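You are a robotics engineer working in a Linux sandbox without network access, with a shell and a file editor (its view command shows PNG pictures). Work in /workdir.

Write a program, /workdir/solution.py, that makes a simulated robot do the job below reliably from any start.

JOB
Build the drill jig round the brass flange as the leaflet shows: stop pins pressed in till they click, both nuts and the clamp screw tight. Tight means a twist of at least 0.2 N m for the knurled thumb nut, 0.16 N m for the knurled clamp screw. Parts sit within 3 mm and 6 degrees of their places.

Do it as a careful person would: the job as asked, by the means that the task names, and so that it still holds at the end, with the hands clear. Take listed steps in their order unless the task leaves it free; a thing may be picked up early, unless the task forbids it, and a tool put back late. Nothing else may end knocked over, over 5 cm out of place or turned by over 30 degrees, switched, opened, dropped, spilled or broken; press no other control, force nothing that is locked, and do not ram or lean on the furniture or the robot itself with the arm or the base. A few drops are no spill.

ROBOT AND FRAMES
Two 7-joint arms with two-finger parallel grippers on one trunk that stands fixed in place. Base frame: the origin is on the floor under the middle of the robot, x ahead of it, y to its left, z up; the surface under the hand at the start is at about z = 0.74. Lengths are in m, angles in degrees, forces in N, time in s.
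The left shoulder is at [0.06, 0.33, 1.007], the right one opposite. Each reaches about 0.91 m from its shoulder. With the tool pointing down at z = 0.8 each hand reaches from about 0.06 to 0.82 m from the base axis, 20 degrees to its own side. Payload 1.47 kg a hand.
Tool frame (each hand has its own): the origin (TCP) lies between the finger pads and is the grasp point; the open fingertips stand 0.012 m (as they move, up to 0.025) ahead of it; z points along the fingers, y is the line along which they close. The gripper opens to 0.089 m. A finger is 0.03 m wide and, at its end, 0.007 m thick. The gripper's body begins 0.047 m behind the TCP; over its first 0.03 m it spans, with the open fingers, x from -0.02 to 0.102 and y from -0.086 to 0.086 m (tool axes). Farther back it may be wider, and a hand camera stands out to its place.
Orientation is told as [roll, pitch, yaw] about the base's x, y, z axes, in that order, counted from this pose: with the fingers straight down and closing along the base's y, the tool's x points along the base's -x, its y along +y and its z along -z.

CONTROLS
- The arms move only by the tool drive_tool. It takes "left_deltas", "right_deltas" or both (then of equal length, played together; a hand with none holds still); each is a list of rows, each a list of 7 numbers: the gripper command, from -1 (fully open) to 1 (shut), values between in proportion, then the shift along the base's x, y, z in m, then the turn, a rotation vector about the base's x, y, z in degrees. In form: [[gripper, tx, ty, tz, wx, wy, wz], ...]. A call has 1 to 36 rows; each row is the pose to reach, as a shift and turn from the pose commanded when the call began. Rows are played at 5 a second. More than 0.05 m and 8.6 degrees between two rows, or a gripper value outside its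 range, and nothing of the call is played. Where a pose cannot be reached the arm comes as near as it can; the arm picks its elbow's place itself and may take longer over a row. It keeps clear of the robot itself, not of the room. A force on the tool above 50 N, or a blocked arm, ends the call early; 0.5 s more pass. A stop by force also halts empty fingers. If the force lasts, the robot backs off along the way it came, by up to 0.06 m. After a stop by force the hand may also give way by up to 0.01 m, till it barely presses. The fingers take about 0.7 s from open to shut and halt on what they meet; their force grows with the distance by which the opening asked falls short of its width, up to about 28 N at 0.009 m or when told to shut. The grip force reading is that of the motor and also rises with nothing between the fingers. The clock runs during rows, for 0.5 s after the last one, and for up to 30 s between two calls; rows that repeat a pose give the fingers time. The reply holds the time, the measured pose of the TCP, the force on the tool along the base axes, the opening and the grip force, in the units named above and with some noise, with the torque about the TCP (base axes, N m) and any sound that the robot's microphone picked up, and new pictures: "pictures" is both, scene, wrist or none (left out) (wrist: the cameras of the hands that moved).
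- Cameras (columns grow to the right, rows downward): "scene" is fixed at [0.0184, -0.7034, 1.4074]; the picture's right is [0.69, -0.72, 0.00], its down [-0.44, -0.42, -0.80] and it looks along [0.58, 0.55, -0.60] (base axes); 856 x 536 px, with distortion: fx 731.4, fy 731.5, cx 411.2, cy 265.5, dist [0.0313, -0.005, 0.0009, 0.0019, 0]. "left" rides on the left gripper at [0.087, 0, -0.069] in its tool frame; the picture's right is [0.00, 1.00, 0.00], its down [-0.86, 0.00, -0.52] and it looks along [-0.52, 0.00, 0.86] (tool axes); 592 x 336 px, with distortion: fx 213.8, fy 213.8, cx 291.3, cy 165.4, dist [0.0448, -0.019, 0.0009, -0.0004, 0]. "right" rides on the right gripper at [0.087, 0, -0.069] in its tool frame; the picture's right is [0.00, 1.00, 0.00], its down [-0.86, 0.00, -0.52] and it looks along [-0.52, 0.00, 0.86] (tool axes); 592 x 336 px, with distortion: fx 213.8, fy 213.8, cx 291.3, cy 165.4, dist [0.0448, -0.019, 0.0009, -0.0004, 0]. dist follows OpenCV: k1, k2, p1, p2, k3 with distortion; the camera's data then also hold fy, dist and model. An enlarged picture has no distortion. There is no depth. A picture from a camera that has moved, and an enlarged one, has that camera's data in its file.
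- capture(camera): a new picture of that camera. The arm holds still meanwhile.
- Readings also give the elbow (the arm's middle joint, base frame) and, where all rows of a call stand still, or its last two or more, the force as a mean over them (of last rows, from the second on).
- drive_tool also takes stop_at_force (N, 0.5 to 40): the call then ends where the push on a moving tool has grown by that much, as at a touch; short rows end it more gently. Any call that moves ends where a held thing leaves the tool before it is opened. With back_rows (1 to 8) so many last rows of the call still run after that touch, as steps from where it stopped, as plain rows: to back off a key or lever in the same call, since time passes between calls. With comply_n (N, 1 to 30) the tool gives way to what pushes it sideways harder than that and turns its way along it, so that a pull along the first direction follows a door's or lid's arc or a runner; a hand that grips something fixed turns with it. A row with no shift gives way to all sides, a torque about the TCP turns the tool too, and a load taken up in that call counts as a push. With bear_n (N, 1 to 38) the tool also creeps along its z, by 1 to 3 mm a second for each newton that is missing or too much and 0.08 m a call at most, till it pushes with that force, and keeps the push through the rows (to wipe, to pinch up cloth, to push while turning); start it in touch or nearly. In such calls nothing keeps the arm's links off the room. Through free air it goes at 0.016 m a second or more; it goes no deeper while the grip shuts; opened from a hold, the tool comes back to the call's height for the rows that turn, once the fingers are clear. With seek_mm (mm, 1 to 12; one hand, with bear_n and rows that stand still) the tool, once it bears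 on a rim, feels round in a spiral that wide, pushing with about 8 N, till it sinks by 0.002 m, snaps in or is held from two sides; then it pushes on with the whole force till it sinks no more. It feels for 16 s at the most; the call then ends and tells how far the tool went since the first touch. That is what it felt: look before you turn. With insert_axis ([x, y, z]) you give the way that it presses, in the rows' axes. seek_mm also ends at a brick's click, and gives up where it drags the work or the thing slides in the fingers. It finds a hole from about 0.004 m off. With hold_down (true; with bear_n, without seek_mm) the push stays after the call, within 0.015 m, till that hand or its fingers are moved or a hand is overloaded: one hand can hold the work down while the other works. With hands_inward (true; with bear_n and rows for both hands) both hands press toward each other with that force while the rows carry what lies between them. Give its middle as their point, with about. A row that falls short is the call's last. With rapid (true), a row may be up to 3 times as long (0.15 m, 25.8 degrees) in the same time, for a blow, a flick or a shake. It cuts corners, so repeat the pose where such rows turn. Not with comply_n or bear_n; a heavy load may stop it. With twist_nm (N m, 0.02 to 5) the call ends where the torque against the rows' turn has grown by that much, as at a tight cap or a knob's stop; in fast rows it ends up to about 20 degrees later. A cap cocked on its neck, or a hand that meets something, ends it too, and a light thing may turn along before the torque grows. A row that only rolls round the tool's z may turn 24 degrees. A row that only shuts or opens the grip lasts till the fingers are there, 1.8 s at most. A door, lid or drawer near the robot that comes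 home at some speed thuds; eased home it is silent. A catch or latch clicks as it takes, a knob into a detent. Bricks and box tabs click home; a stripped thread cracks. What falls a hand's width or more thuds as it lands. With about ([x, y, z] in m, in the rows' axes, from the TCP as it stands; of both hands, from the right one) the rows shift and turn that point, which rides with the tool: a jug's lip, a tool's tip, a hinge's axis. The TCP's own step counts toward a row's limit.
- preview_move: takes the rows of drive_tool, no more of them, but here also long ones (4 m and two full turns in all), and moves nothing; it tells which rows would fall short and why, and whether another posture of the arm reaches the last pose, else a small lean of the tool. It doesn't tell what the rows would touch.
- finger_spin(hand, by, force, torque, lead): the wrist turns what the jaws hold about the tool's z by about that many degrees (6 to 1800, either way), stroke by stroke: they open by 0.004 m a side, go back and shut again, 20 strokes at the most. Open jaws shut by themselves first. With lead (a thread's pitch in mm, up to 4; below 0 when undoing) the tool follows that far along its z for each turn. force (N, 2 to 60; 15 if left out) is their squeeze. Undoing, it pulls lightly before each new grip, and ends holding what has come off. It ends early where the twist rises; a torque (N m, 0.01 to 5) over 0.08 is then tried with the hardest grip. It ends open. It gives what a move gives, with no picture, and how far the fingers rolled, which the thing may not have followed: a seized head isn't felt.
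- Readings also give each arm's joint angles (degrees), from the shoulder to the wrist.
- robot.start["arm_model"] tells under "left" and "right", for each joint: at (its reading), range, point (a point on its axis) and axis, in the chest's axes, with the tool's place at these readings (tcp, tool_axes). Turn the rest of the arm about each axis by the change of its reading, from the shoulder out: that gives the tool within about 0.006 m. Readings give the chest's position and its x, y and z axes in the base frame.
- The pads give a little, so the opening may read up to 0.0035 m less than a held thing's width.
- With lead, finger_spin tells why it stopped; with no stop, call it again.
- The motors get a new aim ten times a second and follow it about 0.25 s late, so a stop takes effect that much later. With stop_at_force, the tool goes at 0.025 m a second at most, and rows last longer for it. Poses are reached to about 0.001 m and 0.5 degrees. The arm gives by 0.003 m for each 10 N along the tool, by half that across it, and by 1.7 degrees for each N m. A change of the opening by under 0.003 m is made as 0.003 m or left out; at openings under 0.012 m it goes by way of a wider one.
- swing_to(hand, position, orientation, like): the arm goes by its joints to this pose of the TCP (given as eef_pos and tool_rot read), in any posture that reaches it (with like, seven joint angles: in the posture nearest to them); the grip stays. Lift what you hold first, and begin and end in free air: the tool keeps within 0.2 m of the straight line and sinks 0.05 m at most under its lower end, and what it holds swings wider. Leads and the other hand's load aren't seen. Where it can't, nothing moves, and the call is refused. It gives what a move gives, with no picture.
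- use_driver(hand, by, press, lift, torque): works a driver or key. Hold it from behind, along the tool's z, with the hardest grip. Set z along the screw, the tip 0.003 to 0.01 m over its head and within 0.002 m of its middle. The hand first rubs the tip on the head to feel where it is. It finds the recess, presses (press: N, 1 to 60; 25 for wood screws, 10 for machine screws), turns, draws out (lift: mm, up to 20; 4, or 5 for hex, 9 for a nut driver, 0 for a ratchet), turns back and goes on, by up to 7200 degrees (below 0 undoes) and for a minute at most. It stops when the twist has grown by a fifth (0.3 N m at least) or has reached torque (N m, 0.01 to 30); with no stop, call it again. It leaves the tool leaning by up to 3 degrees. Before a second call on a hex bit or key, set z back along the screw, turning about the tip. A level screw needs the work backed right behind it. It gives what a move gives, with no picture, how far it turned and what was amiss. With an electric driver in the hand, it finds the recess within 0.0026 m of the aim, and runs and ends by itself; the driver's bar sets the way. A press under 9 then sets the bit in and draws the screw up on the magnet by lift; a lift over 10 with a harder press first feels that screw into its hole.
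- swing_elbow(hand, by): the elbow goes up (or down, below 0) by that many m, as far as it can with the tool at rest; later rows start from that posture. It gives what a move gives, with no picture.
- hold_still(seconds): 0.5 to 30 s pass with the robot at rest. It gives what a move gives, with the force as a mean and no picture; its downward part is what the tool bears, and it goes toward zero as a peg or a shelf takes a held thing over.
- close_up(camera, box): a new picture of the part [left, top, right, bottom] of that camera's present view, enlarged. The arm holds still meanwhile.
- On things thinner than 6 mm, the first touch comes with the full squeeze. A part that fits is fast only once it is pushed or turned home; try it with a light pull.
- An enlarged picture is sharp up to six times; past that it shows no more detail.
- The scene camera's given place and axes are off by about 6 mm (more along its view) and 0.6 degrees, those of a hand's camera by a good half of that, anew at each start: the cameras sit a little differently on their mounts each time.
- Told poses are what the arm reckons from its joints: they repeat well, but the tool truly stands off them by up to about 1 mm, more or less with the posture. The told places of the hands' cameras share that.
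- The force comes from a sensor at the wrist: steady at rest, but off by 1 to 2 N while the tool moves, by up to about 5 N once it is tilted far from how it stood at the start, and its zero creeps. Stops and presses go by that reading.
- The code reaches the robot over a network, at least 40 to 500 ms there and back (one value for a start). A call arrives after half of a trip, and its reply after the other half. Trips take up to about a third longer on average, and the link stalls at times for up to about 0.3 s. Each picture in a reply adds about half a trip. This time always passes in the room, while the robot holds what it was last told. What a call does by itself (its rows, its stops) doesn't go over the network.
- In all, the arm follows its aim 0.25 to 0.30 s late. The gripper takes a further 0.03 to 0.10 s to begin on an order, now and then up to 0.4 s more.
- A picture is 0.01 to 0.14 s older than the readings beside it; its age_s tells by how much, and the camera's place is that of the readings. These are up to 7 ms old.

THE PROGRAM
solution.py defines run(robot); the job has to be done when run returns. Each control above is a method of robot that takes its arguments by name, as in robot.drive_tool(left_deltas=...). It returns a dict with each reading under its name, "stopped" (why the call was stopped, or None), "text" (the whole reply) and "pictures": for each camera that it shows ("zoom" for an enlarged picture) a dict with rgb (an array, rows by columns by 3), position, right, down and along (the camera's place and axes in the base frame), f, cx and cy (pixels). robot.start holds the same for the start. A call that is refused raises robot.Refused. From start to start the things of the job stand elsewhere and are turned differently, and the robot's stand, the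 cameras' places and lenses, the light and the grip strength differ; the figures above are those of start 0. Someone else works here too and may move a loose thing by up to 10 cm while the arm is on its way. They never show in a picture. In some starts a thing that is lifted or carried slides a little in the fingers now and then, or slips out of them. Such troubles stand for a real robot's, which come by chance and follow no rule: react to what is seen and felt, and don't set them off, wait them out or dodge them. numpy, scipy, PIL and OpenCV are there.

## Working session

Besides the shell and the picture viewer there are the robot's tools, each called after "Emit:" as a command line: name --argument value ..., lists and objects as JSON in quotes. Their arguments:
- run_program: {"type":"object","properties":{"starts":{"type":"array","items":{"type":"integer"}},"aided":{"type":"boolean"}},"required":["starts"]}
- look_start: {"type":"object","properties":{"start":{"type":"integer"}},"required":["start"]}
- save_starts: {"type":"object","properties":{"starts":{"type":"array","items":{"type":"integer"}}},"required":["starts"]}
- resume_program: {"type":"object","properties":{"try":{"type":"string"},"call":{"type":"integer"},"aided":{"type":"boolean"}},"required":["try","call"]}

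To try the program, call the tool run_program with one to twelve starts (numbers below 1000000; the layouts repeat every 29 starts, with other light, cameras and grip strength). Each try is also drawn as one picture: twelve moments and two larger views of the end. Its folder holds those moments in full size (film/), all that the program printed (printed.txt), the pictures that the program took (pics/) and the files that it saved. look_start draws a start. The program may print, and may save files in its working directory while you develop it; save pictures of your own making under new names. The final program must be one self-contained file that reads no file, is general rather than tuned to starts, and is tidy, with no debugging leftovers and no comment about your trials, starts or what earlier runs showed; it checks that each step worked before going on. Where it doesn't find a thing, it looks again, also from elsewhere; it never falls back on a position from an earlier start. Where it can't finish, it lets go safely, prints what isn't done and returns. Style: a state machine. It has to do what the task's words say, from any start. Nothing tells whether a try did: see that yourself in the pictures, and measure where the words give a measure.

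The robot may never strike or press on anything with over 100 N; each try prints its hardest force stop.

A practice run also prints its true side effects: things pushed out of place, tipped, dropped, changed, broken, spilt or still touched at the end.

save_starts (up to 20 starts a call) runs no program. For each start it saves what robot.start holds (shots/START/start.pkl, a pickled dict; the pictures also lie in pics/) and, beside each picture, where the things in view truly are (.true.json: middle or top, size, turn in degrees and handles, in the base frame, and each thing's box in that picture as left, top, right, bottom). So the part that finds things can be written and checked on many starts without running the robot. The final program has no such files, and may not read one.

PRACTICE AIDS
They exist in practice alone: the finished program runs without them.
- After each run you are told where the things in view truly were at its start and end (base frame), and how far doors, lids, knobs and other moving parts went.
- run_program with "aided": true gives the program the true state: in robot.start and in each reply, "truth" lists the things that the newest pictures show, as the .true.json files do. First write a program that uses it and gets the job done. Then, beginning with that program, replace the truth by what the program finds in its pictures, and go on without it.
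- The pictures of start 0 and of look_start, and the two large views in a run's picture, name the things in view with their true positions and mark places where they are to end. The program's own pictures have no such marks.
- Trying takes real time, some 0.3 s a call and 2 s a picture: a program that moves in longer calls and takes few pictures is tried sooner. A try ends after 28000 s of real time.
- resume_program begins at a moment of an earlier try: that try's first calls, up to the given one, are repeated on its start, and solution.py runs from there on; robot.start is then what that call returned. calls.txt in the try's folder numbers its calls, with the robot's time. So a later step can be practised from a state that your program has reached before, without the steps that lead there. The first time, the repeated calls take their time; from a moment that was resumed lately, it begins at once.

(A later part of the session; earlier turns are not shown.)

```bash
cd /workdir && cat src/20_vision.py src/30_detect.py
```

```text
# ---------------------------------------------------------------- measuring things in pictures

class View:
    """An enlarged picture of a hand's camera, which sits a little off the place that is told."""

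    def __init__(self, picture, corrections, side, hand):
        self.rgb, self.f = picture['rgb'], float(picture['f'])
        self.centre = np.array([picture['cx'], picture['cy']], float)
        self.size = np.array(self.rgb.shape[1::-1])
        u, _, v = np.linalg.svd(np.column_stack([picture['right'], picture['down'], picture['along']]))
        self.told = pose(picture['position'], u @ v)
        self.corrections, self.side, self.hand = corrections, side, hand
        self.smoothed = cv2.GaussianBlur(np.sqrt(self.rgb.astype(np.float32) + 4), (0, 0), 0.7)

    @property
    def camera(self):
        return self.told @ self.corrections[self.side]

    def project(self, points):
        local = apply(inverse(self.camera), points)
        return local[..., :2] / np.maximum(local[..., 2:], 1e-6) * self.f + self.centre

    def rays(self, pixels):
        flat = (np.asarray(pixels, float) - self.centre) / self.f
        return np.concatenate([flat, np.ones_like(flat[..., :1])], axis=-1) @ self.camera[:3, :3].T

    def on_level(self, pixels, z):
        eye, rays = self.camera[:3, 3], self.rays(pixels)
        return eye + rays * (z - eye[2]) / np.minimum(rays[..., 2:], -1e-3)

    def scale(self, point):
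        """Pixels for each metre at a point."""
        return self.f / max(apply(inverse(self.camera), point)[2], 0.02)

    def holds(self, pixels, margin=0.0):
        return ((pixels >= margin) & (pixels <= self.size - 1 - margin)).all(-1)

    def sees(self, thing):
        return self.holds(self.project(thing.middle), -0.6 * thing.shape.reach * self.scale(thing.middle))

    def unblocked(self, points, blockers):
        eye = self.camera[:3, 3]
        free = np.ones(len(points), bool)
        if len(points):
            rays = points - eye
            line = unit(rays.mean(0))
            width = np.linalg.norm(np.cross(rays, line), axis=1).max()
            for other in blockers:
                if np.linalg.norm(np.cross(other.middle - eye, line)) < other.shape.reach + width:
                    free &= other.entry(eye, rays, -0.3 * MM) > 1
            if (apply(inverse(self.hand.T), eye + 0.12 * line)[0] < 0.03 + width):
                free &= self.hand.entry(eye, rays, 0.3 * MM) > 1
        return free

    def outline(self, thing, blockers=(), margin=3.0):
        """The edge samples of a thing that should show: their indices, pixels and normals in the picture."""
        index = thing.shape.seen_from(apply(inverse(thing.T), self.camera[:3, 3]))
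        points = apply(thing.T, thing.shape.points[index])
        pixels = self.project(points)
        keep = self.holds(pixels, margin)
        keep[keep] = self.unblocked(points[keep], blockers)
        index, points, pixels = index[keep], points[keep], pixels[keep]
        along = self.project(points + 1e-4 * thing.shape.tangents[index] @ thing.T[:3, :3].T) - pixels
        along /= np.maximum(np.linalg.norm(along, axis=1, keepdims=True), 1e-9)
        return index, pixels, along @ np.array([[0.0, 1.0], [-1.0, 0.0]])

    def contrast(self, pixels, normals, reach):
        """The change of colour across lines through the pixels, in half-pixel steps out to a reach."""
        offsets = np.arange(-np.ceil(reach) - 1, np.ceil(reach) + 1.01, 0.5)
        line = pixels[:, None] + offsets[None, :, None] * normals[:, None]
        along = normals[:, None, ::-1] * [1, -1]
        profile = sum(cv2.remap(self.smoothed, (line + k * along).astype(np.float32), None, cv2.INTER_LINEAR,
                                borderMode=cv2.BORDER_REPLICATE) for k in (-2, -1, 0, 1, 2)) / 5
        return offsets[1:-1], np.linalg.norm(profile[:, 2:] - profile[:, :-2], axis=2)


class Matches:
    """The edges of a picture that lie nearest to the expected edges of a thing, within a reach in metres."""

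    def __init__(self, view, thing, reach, blockers=()):
        self.view, self.scale = view, view.scale(thing.middle)
        self.reach = max(2.0, reach * self.scale)
        index, pixels, self.normals = view.outline(thing, blockers)
        self.points, self.count = thing.shape.points[index], len(index)
        self.targets, self.strength = pixels, np.zeros(self.count)
        if self.count:
            offsets, change = view.contrast(pixels, self.normals, self.reach)
            inner = change[:, 1:-1]
            peaks = (inner >= change[:, :-2]) & (inner >= change[:, 2:]) & (inner > 0.12)
            rating = peaks * np.minimum(inner, 1.2) * np.exp(-0.5 * (offsets[1:-1] / (0.6 * self.reach)) ** 2)
            best, rows = rating.argmax(1) + 1, np.arange(self.count)
            a, b, c = (change[rows, best + k] for k in (-1, 0, 1))
            shift = offsets[best] + np.clip(0.25 * (a - c) / np.minimum(a - 2 * b + c, -1e-6), -0.5, 0.5)
            self.targets = pixels + shift[:, None] * self.normals
            self.strength = np.minimum(b / 0.6, 1.0) * (rating.max(1) > 0)

    def errors(self, T):
        """For a pose: the errors in pixels, their weights, the points, and each error's slope by its point."""
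        camera, points = self.view.camera, apply(T, self.points)
        local = apply(inverse(camera), points)
        flat = local[:, :2] / local[:, 2:]
        errors = ((flat * self.view.f + self.view.centre - self.targets) * self.normals).sum(1)
        slopes = np.column_stack([self.normals, -(self.normals * flat).sum(1)]) * self.view.f / local[:, 2:]
        spread = max(0.5, 0.12 * MM * self.scale, self.reach / 5)
        weights = self.strength / (spread ** 2 + errors ** 2) * min(1.0, 60 / max(self.count, 1))
        return errors, weights, points, slopes @ camera[:3, :3].T


def leeway(shifts, turns, axes=np.eye(3)):
    """How firmly a pose is believed, from its spread along three axes in mm and about them in degrees."""
    spread = np.concatenate([np.broadcast_to(shifts, 3) * MM, np.radians(np.broadcast_to(turns, 3))])
    both = np.kron(np.eye(2), axes)
    return both @ np.diag(spread ** -2.0) @ both.T


def departure(T, expected, shape):
    return np.concatenate([apply(T, shape.middle) - apply(expected, shape.middle),
                           cv2.Rodrigues(T[:3, :3] @ expected[:3, :3].T)[0].ravel()])


def fit(thing, views, reaches, belief, blockers=(), expected=None):
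    """The thing moved so that its edges lie on those of the views; the reaches are in mm, coarse to fine."""
    expected = thing.T if expected is None else expected
    views = [view for view in views if view.sees(thing)]
    for reach in reaches:
        matches = [Matches(view, thing, reach * MM, blockers) for view in views]
        for _ in range(3):
            normal, pull = belief.copy(), belief @ departure(thing.T, expected, thing.shape)
            if thing.shape.round:
                normal[3:, 3:] += 1e6 * np.outer(thing.axis, thing.axis)
            for match in matches:
                errors, weights, points, slopes = match.errors(thing.T)
                rows = np.hstack([slopes, np.cross(points - thing.middle, slopes)])
                normal += rows.T @ (rows * weights[:, None])
                pull += rows.T @ (errors * weights)
            thing = thing.at(nudged(thing.T, -np.linalg.solve(normal, pull), thing.middle))
    thing.score = support(thing, views, blockers)
    return thing


def support(thing, views, blockers=()):
    """The share of a thing's visible edges that the views bear out."""
    found = total = 0.0
    for view in views:
        match = Matches(view, thing, 0.6 * MM, blockers)
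        errors = match.errors(thing.T)[0]
        found += (match.strength * np.exp(-0.5 * (errors / max(0.8, 0.25 * MM * match.scale)) ** 2)).sum()
        total += match.count
    return found / (total + 10)


def calibrate(base, views, reaches, settle_base):
    """Corrects the mount of the camera that took the views of the base, which stands flat on the table."""
    corrections, side = views[0].corrections, views[0].side
    firmness = leeway((20, 20, 0.3), (0.05, 0.05, 5)) if settle_base else leeway(1e-3, 1e-3)
    belief = np.zeros((12, 12))
    belief[:6, :6], belief[6:, 6:] = firmness, leeway((2.5, 2.5, 5), 0.4)
    expected = base.T
    for reach in reaches:
        matches = [Matches(view, base, reach * MM) for view in views]
        for _ in range(3):
            mount = corrections[side]
            normal = belief.copy()
            pull = belief @ np.concatenate([departure(base.T, expected, base.shape), mount[:3, 3], rotvec(mount[:3, :3])])
            for match in matches:
                errors, weights, points, slopes = match.errors(base.T)
                camera = match.view.camera
                local, own = apply(inverse(camera), points), slopes @ camera[:3, :3]
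                rows = np.hstack([slopes, np.cross(points - base.middle, slopes), -own, -np.cross(local, own)])
                weighted = rows.T * weights
                # The arm stands a little off its told place in each view, which is allowed for here.
                stray = weighted @ slopes @ np.linalg.inv(weighted[:3] @ slopes + np.eye(3) / (0.3 * MM) ** 2)
                weighted = weighted - stray @ weighted[:3]
                normal += weighted @ rows
                pull += weighted @ errors
            step = -np.linalg.solve(normal, pull)
            base = base.at(nudged(base.T, step[:6], base.middle))
            corrections[side] = mount @ nudged(np.eye(4), step[6:], np.zeros(3))
    base.score = support(base, views)
    return base

# ---------------------------------------------------------------- finding things

STUFF_OF = {'bar': 'steel', 'spigot': 'steel', 'pillar': 'steel', 'nut': 'steel', 'pad': 'steel', 'pin': 'red',
            'bush': 'black', 'washer': 'brass', 'screw': 'brass', 'flange': 'brass', 'plate': 'blue'}
ON_A_TRAY = {'pad': (0, -5), 'washer': (0, 10)}
PLAN_CORNER, PLAN_STEP, PLAN_SIZE = np.array([0.1, -0.75]), 0.0025, (384, 464)
FACETS = 6


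def tones(rgb):
    """Redness, blueness and brightness, as logarithms."""
    red, green, blue = np.moveaxis(np.log(rgb.astype(np.float32) + 4), -1, 0)
    return np.stack([red - green, blue - green, green], axis=-1)


class Palette:
    """Sorts a camera's pixels by stuff. The commonest tone is the table's, which tells the cast and the brightness."""

    def __init__(self, views):
        samples = np.vstack([tones(view.rgb[::4, ::4]).reshape(-1, 3) for view in views])
        self.table = np.median(samples, axis=0)
        for radius in (0.3, 0.2, 0.1, 0.07, 0.07):
            self.table = np.median(samples[np.linalg.norm(samples[:, :2] - self.table[:2], axis=1) < radius], axis=0)
        red, blue, light = (samples - self.table).T
        self.shades, self.wood = np.arange(0, -1.5, -0.15), [0.0]
        for shade in self.shades[1:]:
            alike = blue[(np.abs(light - shade) < 0.1) & (np.abs(red - 0.02) < 0.06) & (blue < 0.1)]
            self.wood.append(np.clip(np.median(alike) if len(alike) > 200 else -9, self.wood[-1] - 0.1, self.wood[-1]))

    def stuffs(self, view):
        """For each stuff, how much each pixel looks like it, from 0 to 255."""
        red, blue, light = np.moveaxis(tones(cv2.GaussianBlur(view.rgb, (0, 0), 1.0)) - self.table, -1, 0)
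        yellow = np.interp(-light, -self.shades, self.wood) - blue

        def over(value, limit, soft):
            return np.clip(0.5 + (value - limit) / soft, 0, 1)

        maps = {
            'steel': over(-np.abs(red + 0.16), -0.09, 0.04) * over(-np.abs(blue - 0.28), -0.13, 0.06) * over(light, -0.85, 0.2),
            'brass': over(yellow, 0.19, 0.1) * over(-np.abs(red - 0.06), -0.06, 0.04) * over(light, -1.3, 0.3),
            'brown': over(red, 0.105, 0.04) * over(-red, -0.5, 0.2),
            'black': over(-light - 2.5 * np.maximum(red, -0.1), 1.05, 0.25) * over(red, -0.7, 0.2),
            'red': over(red, 0.7, 0.3),
            'blue': over(-red, 0.9, 0.3),
        }
        return {name: (255 * likeness).astype(np.uint8) for name, likeness in maps.items()}


def edge_maps(view):
    """For a few directions across an edge, how clearly such an edge passes near each pixel, from 0 to 255."""
    right, down = (cv2.Sobel(view.smoothed, cv2.CV_32F, *order) / 8 for order in ((1, 0), (0, 1)))
    across = [np.linalg.norm(right * np.cos(a) + down * np.sin(a), axis=2) for a in np.arange(FACETS) * np.pi / FACETS]
    clear = [np.clip((change - across[k - FACETS // 2] - 0.06) / 0.45, 0, 1) for k, change in enumerate(across)]
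    return np.stack([(255 * cv2.GaussianBlur(image, (0, 0), 1.0)).astype(np.uint8) for image in clear])


def covered(view, things, grow=0.0):
    """A mask of the pixels that the things cover."""
    mask, lens = np.zeros(view.rgb.shape[:2], np.uint8), inverse(view.camera)
    for thing in things:
        for solid in thing.shape.solids:
            points = apply(thing.T, solid.corners(grow))
            if apply(lens, points)[:, 2].min() > 0.015:
                cv2.fillConvexPoly(mask, cv2.convexHull(view.project(points).clip(-9999, 9999).round().astype(np.int32)), 1)
    return mask > 0


def best_match(patches, yaws):
    """How well a pattern of (plan, weight, middle, half size in mm) fits at best, and its pose on the table."""
    best, side = (-np.inf, None), int(np.hypot(*PLAN_SIZE))
    for yaw in yaws:
        R = turn(UP, yaw)[:2, :2]
        rating = np.zeros((side, side), np.float32)
        origin = np.array(PLAN_SIZE) / 2 - R @ (side / 2, side / 2)
        for plan, weight, middle, half in patches:
            warp = np.column_stack([R, origin + R @ middle * MM / PLAN_STEP])
            turned_plan = cv2.warpAffine(plan, warp, (side, side), flags=cv2.INTER_LINEAR | cv2.WARP_INVERSE_MAP)
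            rating += weight * cv2.blur(turned_plan, [int(v * MM / PLAN_STEP) * 2 + 1 for v in half])
        _, value, _, at = cv2.minMaxLoc(rating)
        if value > best[0]:
            best = (value, flat_pose([*((origin + R @ at) * PLAN_STEP + PLAN_CORNER), TABLE], yaw))
    return best


def stances(kind):
    """The turns in which a kind of part can rest."""
    for rest in RESTS[kind]:
        R = turn(*rest)
        if SHAPES[kind].round and abs(R[2, 2]) > 0.99:
            yield R
        else:
            whole = 180 if kind in REVERSIBLE or kind == 'plate' else 360
            yield from (turn(UP, yaw) @ R for yaw in range(0, whole, 15 if SHAPES[kind].reach < 0.03 else 9))


def showing_stuff(part):
    """The points of a part that show its stuff; the sides of steel mirror the bench."""
    shape = part.shape
    if STUFF_OF[part.kind] != 'steel':
        return part.skin[::4]
    facing_up = shape.distance(shape.skin + 1.5 * MM * part.T[2, :3])
    return part.skin[facing_up > 0.8 * facing_up.max()]


class Sighting:
    """Views of the bench in which things can be searched for."""

    def __init__(self, views, palettes):
        self.views = views
        self.stuffs = {view: palettes[view.side].stuffs(view) for view in views}
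        self.hidden = {view: covered(view, [view.hand], 0.001) for view in views}
        self.edges = functools.cache(edge_maps)

    # ------------------------------------------------------------ large things

    def plan(self, stuff, height):
        """How much of a stuff the views agree on at a height above the table, as a map from above."""
        total, count = np.zeros((2, *PLAN_SIZE[::-1]), np.float32)
        columns, rows = np.meshgrid(*map(np.arange, PLAN_SIZE))
        for view in self.views:
            local = inverse(view.camera) @ pose([*PLAN_CORNER, TABLE + height])
            lens = np.array([[view.f, 0, view.centre[0]], [0, view.f, view.centre[1]], [0, 0, 1]])
            warp = lens @ local[:3, [0, 1, 3]] * (PLAN_STEP, PLAN_STEP, 1)
            ahead = warp[2, 0] * columns + warp[2, 1] * rows + warp[2, 2] > 0.02
            for total_of, image in ((count, 255), (total, self.stuffs[view][stuff])):
                image = np.where(self.hidden[view], 0, image).astype(np.float32)
                total_of += ahead * cv2.warpPerspective(image, warp, PLAN_SIZE, flags=cv2.INTER_LINEAR | cv2.WARP_INVERSE_MAP)
        return total / np.maximum(count, 128)

    def flat_fit(self, thing, blockers=()):
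        return fit(thing, self.views, (8, 6, 4, 3, 2, 1.5), leeway((9, 9, 0.1), (0.05, 0.05, 5)), blockers)

    def find_base(self):
        steel, stripe = self.plan('steel', 0.018), self.plan('brass', 0.018)
        rating, T = best_match([(stripe, 1, (0, -42), (72, 4)), (steel, 1, (0, 7), (82, 40)),
                                (steel, -1, (0, 0), (105, 70))], range(0, 360, 5))
        return self.flat_fit(Thing('base', T)) if rating > 0.85 else None

    def find_plate(self, leaflets):
        blue = self.plan('blue', 0.026)
        rating, T = best_match([(blue, 1.5, (0, 0), (78, 26)), (blue, -1, (0, 0), (95, 43))], range(0, 180, 4))
        if rating < 0.5:
            return None
        return max((self.flat_fit(Thing('plate', shifted(T, height * UP)), leaflets) for height in (0, 0.016)),
                   key=lambda plate: plate.score)

    def find_boards(self):
        """The brown trays and the tool rack."""
        brown, boards = self.plan('brown', 0.02), []
        for _ in range(4):
            rating, T = best_match([(brown, 1.5, (0, 0), (142, 54)), (brown, -1, (0, 0), (160, 75))], range(-90, 90, 4))
            if rating < 0.45:
                break
            guesses = [Thing(kind, T) for kind in ('low tray', 'high tray', 'rack')]
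            guesses.append(Thing('rack', T @ flat_pose((0, 0, 0), 180)))
            boards.append(max(map(self.flat_fit, guesses), key=lambda board: board.score))
            ring = apply(T, [(x, y, 0) for x, y in ((0.15, 0.065), (-0.15, 0.065), (-0.15, -0.065), (0.15, -0.065))])
            cv2.fillConvexPoly(brown, ((ring[:, :2] - PLAN_CORNER) / PLAN_STEP).astype(np.int32), 0.0)
        return boards

    def find_leaflet(self):
        """The leaflet of this job, by the straight foot of its pale sheet."""
        pale = np.maximum(self.plan('steel', 0.002), self.plan('blue', 0.002))
        rating, T = best_match([(pale, 1, (8, 0), (5, 208)), (pale, -1, (-10, 0), (5, 230)),
                                (pale, -0.1, (8, 232), (5, 15)), (pale, -0.1, (8, -232), (5, 15))], range(-40, 41, 2))
        return [leaflet_at(T)] if rating > 0.5 else []

    # ------------------------------------------------------------ small parts

    def blobs(self, stuff, known):
        """The patches of a stuff that the known things don't account for: (area, view, pixel), the largest first."""
        found = []
        for view in self.views:
            mask = (self.stuffs[view][stuff] > 128) & ~self.hidden[view] & ~covered(view, known, 0.0015)
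            scale = view.scale(view.on_level(view.size / 2, TABLE)) * MM
            width = np.ones([max(2, int((4 if stuff == 'black' else 2) * scale))] * 2, np.uint8)
            mask = cv2.morphologyEx(mask.astype(np.uint8), cv2.MORPH_OPEN, width)
            _, _, boxes, middles = cv2.connectedComponentsWithStats(mask)
            for (left, top, wide, high, count), pixel in zip(boxes[1:], middles[1:]):
                area = count / (view.scale(view.on_level(pixel, TABLE)) * MM) ** 2
                whole = view.holds(np.array([[left, top], [left + wide, top + high]]), 2).all()
                if 45 < area < (7500 if stuff == 'brass' else 1900):
                    found.append((area * (1 if whole else 0.3), view, pixel))
        return sorted(found, key=lambda blob: -blob[0])

    def placed(self, part, view, pixel, level):
        """The part stood on a level so that its stuff shows at a pixel."""
        part = stood_on(part, level)
        anchor = showing_stuff(part).mean(0)
        return part.at(shifted(part.T, view.on_level(pixel, anchor[2]) - anchor))

    def slid(self, part):
        """The part slid to where, within 9 mm, the views' edges and stuff bear it out best; scored by that."""
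        shifts = np.array([(x, y, 0) for x in np.arange(-9, 9.1, 1.5) for y in np.arange(-9, 9.1, 1.5)]) * MM
        edges, stuff, count, views = np.zeros(len(shifts)), np.zeros(len(shifts)), 0, 0
        surface = showing_stuff(part)
        for view in self.views:
            if view.holds(view.project(part.middle), 4):
                _, pixels, normals = view.outline(part, margin=0)
                every = len(pixels) // 50 + 1
                facets = np.round(np.arctan2(*normals[::every].T[::-1]) * FACETS / np.pi).astype(int) % FACETS
                moves = view.project(part.middle + shifts) - view.project(part.middle)
                spots = [pixels[::every], view.project(surface[::len(surface) // 16 + 1])]
                (u, v), (su, sv) = (np.clip(at + moves[:, None] + 0.5, 0, view.size - 1).astype(int).transpose(2, 0, 1)
                                    for at in spots)
                if len(pixels):
                    edges += self.edges(view)[facets, v, u].sum(1) * every / 255
                    stuff += self.stuffs[view][STUFF_OF[part.kind]][sv, su].mean(1) / 255
                    count, views = count + len(pixels), views + 1
        rating = edges / (count + 30) * np.sqrt(stuff / max(views, 1))
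        return Thing(part.kind, shifted(part.T, shifts[rating.argmax()]), score=rating.max())

    def judged(self, part, known):
        """The part fitted to the views, and scored by its edges and its stuff in each of them."""
        part = fit(part, self.views, (2.5, 2, 1.5, 1), leeway(3, 6), known)
        scores, weights = [0.0], [15]
        for view in self.views:
            count = len(view.outline(part, known)[0]) if view.sees(part) else 0
            if count > 15:
                own = fit(part, [view], (1.5, 1), leeway(0.7, 0.3), known)
                points = showing_stuff(own)
                pixels = view.project(points[view.unblocked(points, known)])
                u, v = pixels[view.holds(pixels)].round().astype(int).T
                stuff = self.stuffs[view][STUFF_OF[part.kind]][v, u].mean() / 255 if len(u) > 3 else 0.5
                scores.append(own.score * min(1.0, stuff / 0.5))
                weights.append(count)
        part.score = np.average(scores, weights=weights)
        return part

    def identify(self, view, pixel, area, kinds, known):
        """The part that accounts best for a patch."""
        spot, guesses = view.on_level(pixel, TABLE + 0.025), []
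        trays = [thing for thing in known if 'tray' in thing.kind and thing.gap(spot[None], 0.03) < 0.022]
        for kind in kinds:
            if area < 4 * (SHAPES[kind].reach / MM) ** 2 and (area > 200 or kind != 'flange'):
                levels = [TABLE] + [TABLE + tray.shape.high[2] + lift * MM for tray in trays for lift in ON_A_TRAY.get(kind, [0])]
                guesses += [self.slid(self.placed(Thing(kind, pose(rotation=R)), view, pixel, level))
                            for R in stances(kind) for level in levels]
        guesses.sort(key=lambda guess: -guess.score)
        if not guesses or guesses[0].score < 0.13:
            return None
        best = max((self.judged(guess, known) for guess in guesses[:4]), key=lambda part: part.score)
        if best.score < 0.62:
            leaning = [self.slid(self.placed(guess.at(pose(rotation=turn(turn(UP, way)[0], lean) @ guess.T[:3, :3])), view, pixel, TABLE))
                       for guess in guesses[:4] for way in range(0, 360, 45) for lean in (15, 32)]
            leaning.sort(key=lambda guess: -guess.score)
            others = [self.judged(guess, known) for guess in leaning[:3] if guess.score > 0.9 * guesses[0].score]
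            best = max([best, *others], key=lambda part: part.score - 0.03 * (part is not best))
        return best

    def find_parts(self, wanted, known, least=0.4):
        """Up to the wanted number of each kind of small part, among the known things."""
        found = []
        for stuff in ('red', 'black', 'brass', 'steel'):
            kinds = [kind for kind in wanted if wanted[kind] > 0 and STUFF_OF[kind] == stuff]
            masked = [thing for thing in known if 'tray' not in thing.kind]
            for area, view, pixel in self.blobs(stuff, masked + found) if kinds else []:
                eye, ray = view.camera[:3, 3], view.rays(pixel[None])
                if all(np.isinf(part.entry(eye, ray, 0.002)[0]) for part in found):
                    part = self.identify(view, pixel, area, kinds, known + found)
                    log('blob', stuff, area, view.on_level(pixel, 0.76), part and (part.kind, round(part.score, 2), part.middle))
                    if part and part.score > least and all(other.gap(part.middle[None], 0.01) > 0.002 for other in found):
                        found.append(part)
        found.sort(key=lambda part: -part.score)
        return [part for kind in wanted for part in [part for part in found if part.kind == kind][:max(wanted[kind], 0)]]
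```

```bash
cd /workdir && cat src/40_arm.py src/50_plan.py
```

```text
# ---------------------------------------------------------------- the arms

DOWN = np.diag([-1.0, 1.0, -1.0])
LENS = pose((0.087, 0, -0.069), np.array([[0, 1, 0], [-0.856, 0, -0.517], [-0.517, 0, 0.856]]).T)
SHUT = 0.0


class Trouble(Exception):
    """A step has not gone as planned."""


def facing_down(position, yaw):
    return pose(position, turn(UP, yaw) @ DOWN)


class Chain:
    """An arm's joints, as the robot describes them."""

    def __init__(self, model, chest):
        self.at, self.limits = np.array(model['at']), np.array(model['range'])
        self.points, self.axes = apply(chest, model['point']), np.array(model['axis']) @ chest[:3, :3].T
        self.tool = chest @ pose(model['tcp'], frame(model['tool_axes'][2], model['tool_axes'][0]))
        self.shoulder = self.points[0]

    def forward(self, joints):
        T, points, axes = np.eye(4), [], []
        for point, axis, degrees in zip(self.points, self.axes, joints - self.at):
            points.append(apply(T, point))
            axes.append(T[:3, :3] @ axis)
            R = turn(axis, degrees)
            T = T @ pose(point - R @ point, R)
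        return T @ self.tool, np.array(points), np.array(axes)

    def bearing(self, position):
        return np.degrees(np.arctan2(position[1] - self.shoulder[1], position[0] - self.shoulder[0]))

    def solve(self, tool):
        """The joint angles, elbow up, that reach a pose with room to spare; None if there are none."""
        wrist = tool[:3, 3] - 0.247 * tool[:3, 2]
        if not 0.25 < np.linalg.norm(wrist - self.shoulder) < 0.715:
            return None
        joints = np.array([self.bearing(wrist) * self.axes[0][2], 20, 0, 85, 0, 75, 0], float)
        free = [0, 1, 3, 4, 5, 6]
        for _ in range(25):
            T, points, axes = self.forward(joints)
            tilt = np.cross(T[:3, 2], tool[:3, 2])
            roll = np.arctan2(T[:3, 1] @ tool[:3, 0], T[:3, 0] @ tool[:3, 0])
            error = np.concatenate([tool[:3, 3] - T[:3, 3], 0.25 * (tilt + roll * T[:3, 2])])
            if np.abs(error).max() < 5e-4:
                joints[6] = wrapped(joints[6])
                easy = joints[3] > 42 and joints[5] > 12 and abs(joints[4]) < 120 and abs(joints[6]) < 160
                return joints if easy and (np.abs(joints - self.limits.mean(1)) < np.ptp(self.limits, 1) / 2 - 8).all() \
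                    else None
            slopes = np.hstack([np.cross(axes, T[:3, 3] - points), 0.25 * axes])[free].T
            step = np.degrees(np.linalg.solve(slopes.T @ slopes + 1e-4 * np.eye(6), slopes.T @ error))
            step[:5] *= min(1.0, 30 / max(np.abs(step[:5]).max(), 1e-9))
            joints[free] += step
            joints[3] = max(joints[3], 30)
        return None


def blend(a, b, share, roll=0.0):
    """A pose between two others; the tool rolls about its z the way round that is nearest to `roll` degrees."""
    swing = unit(np.cross(a[:3, 2], b[:3, 2])) * np.radians(angle(a[:3, 2], b[:3, 2]))
    left = (cv2.Rodrigues(swing)[0] @ a[:3, :3]).T @ b[:3, :3]
    roll += wrapped(yaw_of(left) - roll)
    return pose(a[:3, 3] + share * (b[:3, 3] - a[:3, 3]),
                cv2.Rodrigues(swing * share)[0] @ a[:3, :3] @ turn(UP, roll * share))


def between(a, b, step, roll=0.0):
    """Evenly spaced poses that lead from one pose to another, short enough to be rows."""
    turning = 100 * np.degrees(np.linalg.norm(rotvec(blend(a, b, 0.01, roll)[:3, :3] @ a[:3, :3].T)))
    count = int(max(1, np.ceil(np.linalg.norm(b[:3, 3] - a[:3, 3]) / step), np.ceil(turning / 8)))
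    return [blend(a, b, (k + 1) / count, roll) for k in range(count)]


class Arm:
    """One arm with its hand and camera. `load` is what it holds, placed in the tool's frame."""

    def __init__(self, rig, side):
        self.rig, self.side, self.load = rig, side, None
        start = rig.robot.start
        chest = pose(start['chest position'], np.array(start['chest axes']).T)
        self.chain = Chain(start['arm_model'][side], chest)
        self.asked, self.aim, self.aims = self.opening, self.tool, 1

    def read(self, name):
        return np.array(self.rig.reading[f'{self.side}_{name}'], float)

    @property
    def tool(self):
        return pose(self.read('eef_pos'), Rotation.from_euler('xyz', self.read('tool_rot'), True).as_matrix() @ DOWN)

    @property
    def opening(self):
        return float(self.read('gripper_width'))

    @property
    def joints(self):
        return self.read('joint angles')

    @property
    def force(self):
        return self.read('ft_force')

    @property
    def hand(self):
        return hand_at(self.tool, self.opening)

    @property
    def held(self):
        return self.load.at(self.tool @ self.load.T)

    def rows(self, poses, origin):
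        grip = float(np.clip(1 - 2 * self.asked / FULL_OPENING, -1, 1))
        return {self.side + '_deltas': [[grip, *(T[:3, 3] - origin[:3, 3]).tolist(),
                                         *np.degrees(rotvec(T[:3, :3] @ origin[:3, :3].T)).tolist()] for T in poses]}

    def drive(self, poses, free=True, **options):
        """Plays the poses as rows. Returns why the robot stopped on the way, if it did."""
        for k in range(0, len(poses), 36):
            part = poses[k:k + 36]
            reply = self.rig.call('drive_tool', pictures='none', **self.rows(part, self.aim), **options)
            stopped = reply['stopped'] or ('out of reach' if 'out of reach' in reply['text'] else None)
            if stopped or 'bear_n' in options or 'comply_n' in options:
                self.forget_aim()
                return stopped
            self.aim = part[-1]
        if free:
            self.aims = min(self.aims + 1, 5)
            self.aim = blend(self.aim, self.tool, 1 / self.aims)
        return None

    def forget_aim(self):
        """Rows count from the commanded pose, which isn't told; the mean of the next readings gives it back."""
        self.aim, self.aims = self.tool, 0

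    def can_drive(self, poses):
        every = int(np.ceil(len(poses) / 36))
        reply = self.rig.robot.preview_move(**self.rows(poses[::-1][::every][::-1], self.aim))
        return 'fall short' not in reply['text']

    def slide(self, goal, step=0.02, **options):
        return self.drive(between(self.aim, goal, step), **options)

    def grip(self, opening):
        self.asked = opening
        self.drive([self.aim], free=False)

    def zoom(self, points, margin=0.0):
        """An enlarged picture that shows the points with a margin round them."""
        local = apply(inverse(self.tool @ LENS), points)
        pixels = 213.8 * local[:, :2] / np.maximum(local[:, 2:], 0.02) + (291.3, 165.4)
        whole = np.array([592.0, 336.0])
        span = np.ptp(pixels, 0) + 2 * 213.8 * margin / max(local[:, 2].mean(), 0.02)
        half = whole / 2 * np.clip((span / whole).max(), 1 / 6, 0.9)
        middle = np.clip((pixels.min(0) + pixels.max(0)) / 2, half, whole - half)
        return self.close_up([*(middle - half), *(middle + half)])

    def close_up(self, box):
        reply = self.rig.call('close_up', camera=self.side, box=[float(v) for v in box])
        return View(reply['pictures']['zoom'], self.rig.corrections, self.side, self.hand)


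class Rig:
    """The robot with its newest readings."""

    def __init__(self, robot):
        self.robot, self.reading = robot, robot.start
        self.corrections = {'left': np.eye(4), 'right': np.eye(4)}
        self.left, self.right = Arm(self, 'left'), Arm(self, 'right')

    def call(self, control, **arguments):
        try:
            reply = getattr(self.robot, control)(**arguments)
        except self.robot.Refused as refusal:
            raise Trouble(f'{control} was refused: {refusal}') from refusal
        if 'right_eef_pos' in reply:
            self.reading = reply
        return reply

# ---------------------------------------------------------------- grips, places and ways

# For each kind, in mm: the height of the fingertips on it when it is fitted, and the pinches that it offers as
# (closing axis, width, the pinched face's span along each of the other axes). The first pinch is the one for fitting.
GRIPS = {
    'bar': (6, [(1, 10, (-20, 20), (0, 16)), (0, 40, (-5, 5), (0, 16)), (2, 16, (-20, 20), (-5, 5))]),
    'spigot': (14, [(1, 24, (0, 0), (10, 27.5)), (1, 11.8, (0, 0), (1, 10)), (2, 30, (-4, 4), (-4, 4))]),
    'pin': (24, [(1, 12, (0, 0), (10, 36.5)), (2, 38, (-2.5, 2.5), (-2.5, 2.5))]),
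    'flange': (4, [(0, 80, (-23, 23), (0, 16)), (1, 56, (-35, 35), (0, 16))]),
    'pad': (6, [(1, 31, (0, 0), (5, 13))]),
    'pillar': (23, [(1, 20, (0, 0), (0, 40)), (2, 40, (-7, 7), (-7, 7))]),
    'plate': (1.2, [(1, 56, (-75, 75), (0, 10))]),
    'washer': (-2, [(1, 24, (0, 0), (0, 4))]),
    'nut': (9, [(1, 28, (0, 0), (10, 20)), (1, 16, (0, 0), (0, 10))]),
    'bush': (19, [(1, 21, (0, 0), (18, 27.2)), (1, 15, (0, 0), (1.3, 18)), (2, 28, (-5, 5), (-5, 5))]),
    'screw': (24.5, [(1, 28, (0, 0), (24.3, 34.5)), (1, 14, (0, 0), (11, 24.3))]),
}
STANDOFF = 0.06


class Grip:
    """The tool's pose in a part's frame, the width that it pinches and how wide it opens to get there."""

    def __init__(self, T, width, cost=0.0, opening=None):
        self.T, self.width, self.cost = T, width, cost
        self.opening = opening or min(FULL_OPENING, width + 0.014)


def spins(shape, step):
    return [flat_pose((0, 0, 0), yaw) for yaw in range(0, 360, step if shape.round else 180)]


def fitting_grips(kind, step=15):
    """The grips from above with which a part can be fitted."""
    tips, ((axis, width, _, _), *_) = GRIPS[kind]
    T = facing_down((0, 0, tips * MM + fingertip(width * MM)), 90 * (1 - axis))
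    return [Grip(spin @ T, width * MM) for spin in spins(SHAPES[kind], step)]


@functools.lru_cache(maxsize=None)
def other_grips(kind, giving):
    """Grips from all sides, in groups of like direction and offset. Those for giving leave room for a fitting grip."""
    shape, groups = SHAPES[kind], []
    taker = fitting_grips(kind)[0]
    in_the_way = np.vstack([shape.skin, hand_at(taker.T, taker.opening).skin]) if giving else shape.skin
    offsets = np.array(list(itertools.product(np.arange(-20, 21, 2), np.arange(-8, 27, 1.5))))
    sides = np.digitize(offsets[:, 0], (-11, -7, 7, 11))
    for axis, width, *spans in GRIPS[kind][1]:
        if giving and axis == 2 and shape.round:
            continue
        closing = np.eye(3)[axis]
        spans = [np.unique(np.linspace(*span, 13)) for span in spans]
        spans.insert(axis, [shape.middle[axis] / MM])
        face = np.array(list(itertools.product(*spans)))
        beside = np.abs((in_the_way - shape.middle) @ closing) / MM - width / 2
        proud = in_the_way[(beside > 0.3) & (beside < 14)] / MM
        for degrees in range(0, 360, 15):
            ahead = turn(closing, degrees) @ np.eye(3)[(axis + 1) % 3]
            across = np.cross(closing, ahead)
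            plane = np.column_stack([across, ahead])
            touch, keep_off = face @ plane, np.unique((2 * proud @ plane).round(), axis=0) / 2
            tips = touch.mean(0) + offsets
            aside, behind = np.abs(touch[:, 0] - tips[:, :1]), tips[:, 1:] - touch[:, 1]
            held = (aside < 14) & (behind > 2) & (behind < 37) & (aside - behind < 10)
            blocked = (np.abs(keep_off[:, 0] - tips[:, :1]) < 17.8) & (np.abs(tips[:, 1:] - 29 - keep_off[:, 1]) < 30.5)
            count = np.maximum(held.sum(1), 1)
            centres = held @ touch / count[:, None]
            spread = np.sqrt(np.maximum(held @ (touch ** 2).sum(1) / count - (centres ** 2).sum(1), 1e-6))
            costs = (2 + 0.25 * np.linalg.norm(centres - shape.middle @ plane / MM, axis=1)) / spread \
                + 0.2 * len(face) / count + np.abs(offsets - (0, 8)) @ (0.02, 0.005) + 0.5 * (axis == 2)
            origins = (tips * MM - (0, fingertip(width * MM))) @ plane.T + closing * (shape.middle @ closing)
            order = [k for k in np.argsort(costs) if spread[k] > 1.25 and not blocked[k].any()]
            groups += [[Grip(pose(origins[k], np.column_stack([across, closing, ahead])), width * MM, costs[k])
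                        for k in order if sides[k] == side] for side in range(5)]
    return [group for group in groups if group]


def grips_in_place(part, giving):
    """The grips from all sides that a part offers as it lies, with the fingertips above what it lies on."""
    floor, grips = part.skin[:, 2].min() + 1.3 * MM, []
    turns = spins(part.shape, 15) if part.shape.round else [np.eye(4), None]
    for group, spin in itertools.product(other_grips(part.kind, giving), turns):
        before, after = (np.eye(4), flat_pose((0, 0, 0), 180)) if spin is None else (spin, np.eye(4))
        R = (part.T @ before @ group[0].T @ after)[:3, :3]
        if R[2, 2] > -0.55 or abs(R[2, 1]) > 0.6:
            continue
        dip = 15.5 * MM * abs(R[2, 0]) + (group[0].opening / 2 + 7 * MM) * abs(R[2, 1]) - fingertip(group[0].width) * R[2, 2]
        row = (part.T @ before)[2]
        for above in (0, 4 * MM):
            grip = next((grip for grip in group if row @ grip.T[:, 3] - dip > floor + above), None)
            if grip:
                cost = grip.cost + angle(R[:, 2], -UP) / 40 + 3 * abs(R[2, 1])
                grips.append(Grip(before @ grip.T @ after, grip.width, cost))
            if not grip or row @ grip.T[:, 3] - dip > floor + 4 * MM:
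                break
    return sorted(grips, key=lambda grip: grip.cost)


def ways_up(part):
    """The part with each end as its top that may be so; a round part's x axis is turned upward."""
    ends = [part.T]
    if part.kind in REVERSIBLE:
        ends.append(part.T @ pose(2 * part.shape.middle, turn((1, 0, 0), 180)))
        ends = [T for T in ends if T[2, 2] > -0.5]
    if part.shape.round:
        ends = [pose(T[:3, 3], frame(T[:3, 2], UP if abs(T[2, 2]) < 0.995 else (1, 0, 0))) for T in ends]
    return [part.at(T) for T in ends]


def backed(tool, distance):
    return shifted(tool, -distance * tool[:3, 2])


def raised(T, height):
    return shifted(T, height * UP)


def gap(points, obstacles, enough):
    """The least distance of the points from the table and the obstacles, or `enough` if it is larger."""
    least = min(enough, points[:, 2].min() - TABLE)
    low, high = points.min(0), points.max(0)
    for thing in obstacles:
        middle = thing.middle
        if np.linalg.norm(middle - np.clip(middle, low, high)) < thing.shape.reach + enough:
            least = min(least, thing.gap(points, enough))
    return least


def strain(arm, tool):
    """How awkward a pose is for an arm; None if it can't take it."""
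    joints = arm.chain.solve(tool)
    return None if joints is None else (joints[6] / 170) ** 2 + max(0.0, 65 - joints[3]) / 25


def trial(arm, part, grip, obstacles):
    """The grip with its cost at the part's place, opening as wide as there is room; None if it won't do."""
    tool = part.T @ grip.T
    costs = strain(arm, tool) if gap(hand_at(tool, grip.width).skin, obstacles, 0.002) > 0.7 * MM else None
    if costs is None:
        return None
    for play, price in ((0.014, 0.0), (0.007, 1.0)):
        opening = min(FULL_OPENING, grip.width + play)
        if min(gap(hand_at(backed(tool, back), opening).skin, obstacles, 0.002) for back in (0, 0.02, 0.04)) > 0.7 * MM:
            if strain(arm, backed(tool, STANDOFF)) is None:
                return None
            room = gap(hand_at(raised(tool, 0.007), opening).skin, obstacles, 0.007)
            return Grip(grip.T, grip.width, grip.cost + costs + price + (0.007 - room) / 0.003, opening)
    return None


def usable(arm, part, grips, obstacles, most):
    """The first few of the grips that the arm can take, the cheapest first."""
    tried = (trial(arm, part, grip, obstacles) for grip in grips)
    return sorted(itertools.islice(filter(None, tried), most), key=lambda grip: grip.cost)


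class Errand:
    """A way to bring a part on: to its seat, to a meeting of the hands, or to a spot on the table."""

    def __init__(self, arm, part, grip, cost, meeting=None, taking=None, spot=None):
        self.arm, self.part, self.grip, self.cost = arm, part, grip, cost
        self.meeting, self.taking, self.spot = meeting, taking, spot


def direct_errand(rig, part, obstacles):
    errands = [Errand(rig.right, end, grip, grip.cost) for end in ways_up(part) if end.axis[2] > 0.55
               for grip in usable(rig.right, end, fitting_grips(part.kind), obstacles, 24)]
    return min(errands, key=lambda errand: errand.cost, default=None)


def find_meeting(rig, part, giving, obstacles):
    """A pose of the part in free air where the right hand can take it from the left, and the grip for that."""
    giver = hand_at(giving.T, giving.width)
    takings = [grip for grip in fitting_grips(part.kind, 90)
               if giver.gap(hand_at(grip.T, grip.opening).skin, 0.002) > 0.8 * MM
               and giver.gap(hand_at(backed(grip.T, 0.012), grip.opening).skin, 0.012) > (0.008 if part.shape.round else 0)]
    for height, x, y in itertools.product((0.84, 0.88, 0.92), (0.40, 0.46), (0.03, -0.04)):
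        found = []
        for taking in takings:
            left, right = giving.T[:3, 2], taking.T[:3, 2]
            own = frame(left - right, left + right if angle(left, right) < 170 else taking.T[:3, 0])
            for lean, swing in itertools.product((0, 20, -20), (0, 30, -30)):
                R = turn((1, 0, 0), lean) @ turn((0, 1, 0), -abs(swing)) @ frame((0, -1, 0), -UP) @ own.T
                T = pose((x, y, height) - R @ part.shape.middle, R)
                tools = [(rig.left, T @ giving.T), (rig.right, T @ taking.T), (rig.right, backed(T @ taking.T, STANDOFF))]
                costs = [strain(arm, tool) for arm, tool in tools]
                if None not in costs and all(gap(hand_at(tool, 0.05).skin, obstacles, 0.03) > 0.025 for _, tool in tools):
                    found.append((sum(costs), T, taking))
                    break
        if found:
            return min(found, key=lambda entry: entry[0])[1:]
    return None


def giving_errand(rig, part, obstacles):
    choices = [(grip, end) for end in ways_up(part)
               for grip in usable(rig.left, end, grips_in_place(end, True), obstacles, 8)]
    for grip, end in sorted(choices, key=lambda choice: choice[0].cost)[:6]:
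        meeting = find_meeting(rig, end, grip, obstacles)
        if meeting:
            return Errand(rig.left, end, grip, 3 + grip.cost, *meeting)
    return None


def final_errand(rig, part, obstacles):
    return direct_errand(rig, part, obstacles) or giving_errand(rig, part, obstacles)


def free_spots(part, obstacles):
    """Places on the bare table within reach of both hands, the roomiest first."""
    spots = []
    for x, y in itertools.product(np.arange(0.31, 0.66, 0.025), np.arange(-0.33, 0.2, 0.025)):
        room = min(thing.gap(np.array([[x, y, TABLE + 0.01]]), 0.1) for thing in obstacles) - part.shape.reach
        if room > 0.022:
            spots.append((min(room, 0.05) - 0.08 * np.hypot(x - 0.42, y + 0.02), x, y))
    chosen = []
    for _, x, y in sorted(spots, reverse=True):
        if all(np.hypot(x - a, y - b) > 0.05 for a, b in chosen):
            chosen.append((x, y))
    return chosen


def relay_errand(rig, part, obstacles):
    """A way to set a part down elsewhere, if possible so that it can be fitted from there."""
    choices = [(grip, arm, end) for arm in (rig.right, rig.left) for end in ways_up(part)[:1]
               for grip in usable(arm, end, grips_in_place(end, False), obstacles, 10)]
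    choices.sort(key=lambda choice: choice[0].cost)
    fallback = None
    for x, y in free_spots(part, obstacles)[:6] if choices else []:
        for yaw in (0, 90, 270, 180, 45, 315, 135, 225):
            there = resting(choices[0][2], (x, y), TABLE, yaw)
            able = ((grip, arm, end, trial(arm, there, grip, obstacles)) for grip, arm, end in choices)
            grip, arm, end, placing = next((entry for entry in able if entry[3]), [None] * 4)
            if placing:
                errand = Errand(arm, end, grip, 8 + grip.cost, spot=there.T)
                if final_errand(rig, there, obstacles):
                    return errand
                if fallback is None and np.hypot(*(there.middle - part.middle)[:2]) > 0.1:
                    fallback = errand
    return fallback


def route(arm, goal, obstacles, opening):
    """Rows that take the hand and its load to a pose: up, across above whatever is in the way, and down."""
    joints = arm.chain.solve(goal)
    sense = np.sign(arm.chain.axes[6] @ arm.chain.tool[:3, 2])
    roll = 0.0 if joints is None else (joints[6] - arm.joints[6]) * sense
    points = hand_at(np.eye(4), opening).skin[::3]
    if arm.load:
        points = np.vstack([points, arm.load.skin])

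    def lowest(T):
        return apply(T, points)[:, 2].min()

    def clear(poses, margin):
        return all(gap(apply(T, points), obstacles, margin) >= margin for T in poses)

    start = arm.aim
    if np.linalg.norm(goal[:3, 3] - start[:3, 3]) < 0.08 and clear(between(start, goal, 0.01, roll), 0.008):
        return between(start, goal, 0.03, roll)
    halfway = blend(start, goal, 0.5, roll)
    hub = pose([0.4, halfway[1, 3], halfway[2, 3]], halfway[:3, :3])
    for via in ([], [hub]):
        for level in TABLE + np.array([0.07, 0.09, 0.11, 0.14, 0.18, 0.23]):
            stops = [raised(T, max(0.0, level - lowest(T))) for T in [start, *via, goal]]
            legs = list(itertools.pairwise(stops))
            if all(clear(between(a, b, 0.02, roll / len(legs)), 0.012) for a, b in legs):
                rows = between(start, stops[0], 0.03) + [stops[0]] if stops[0][2, 3] > start[2, 3] + 0.003 else []
                rows += [T for a, b in legs for T in between(a, b, 0.045, roll / len(legs))]
                return rows + ([stops[-1]] + between(stops[-1], goal, 0.03) if stops[-1][2, 3] > goal[2, 3] else [])
    raise Trouble('there is no clear way for the hand')
```

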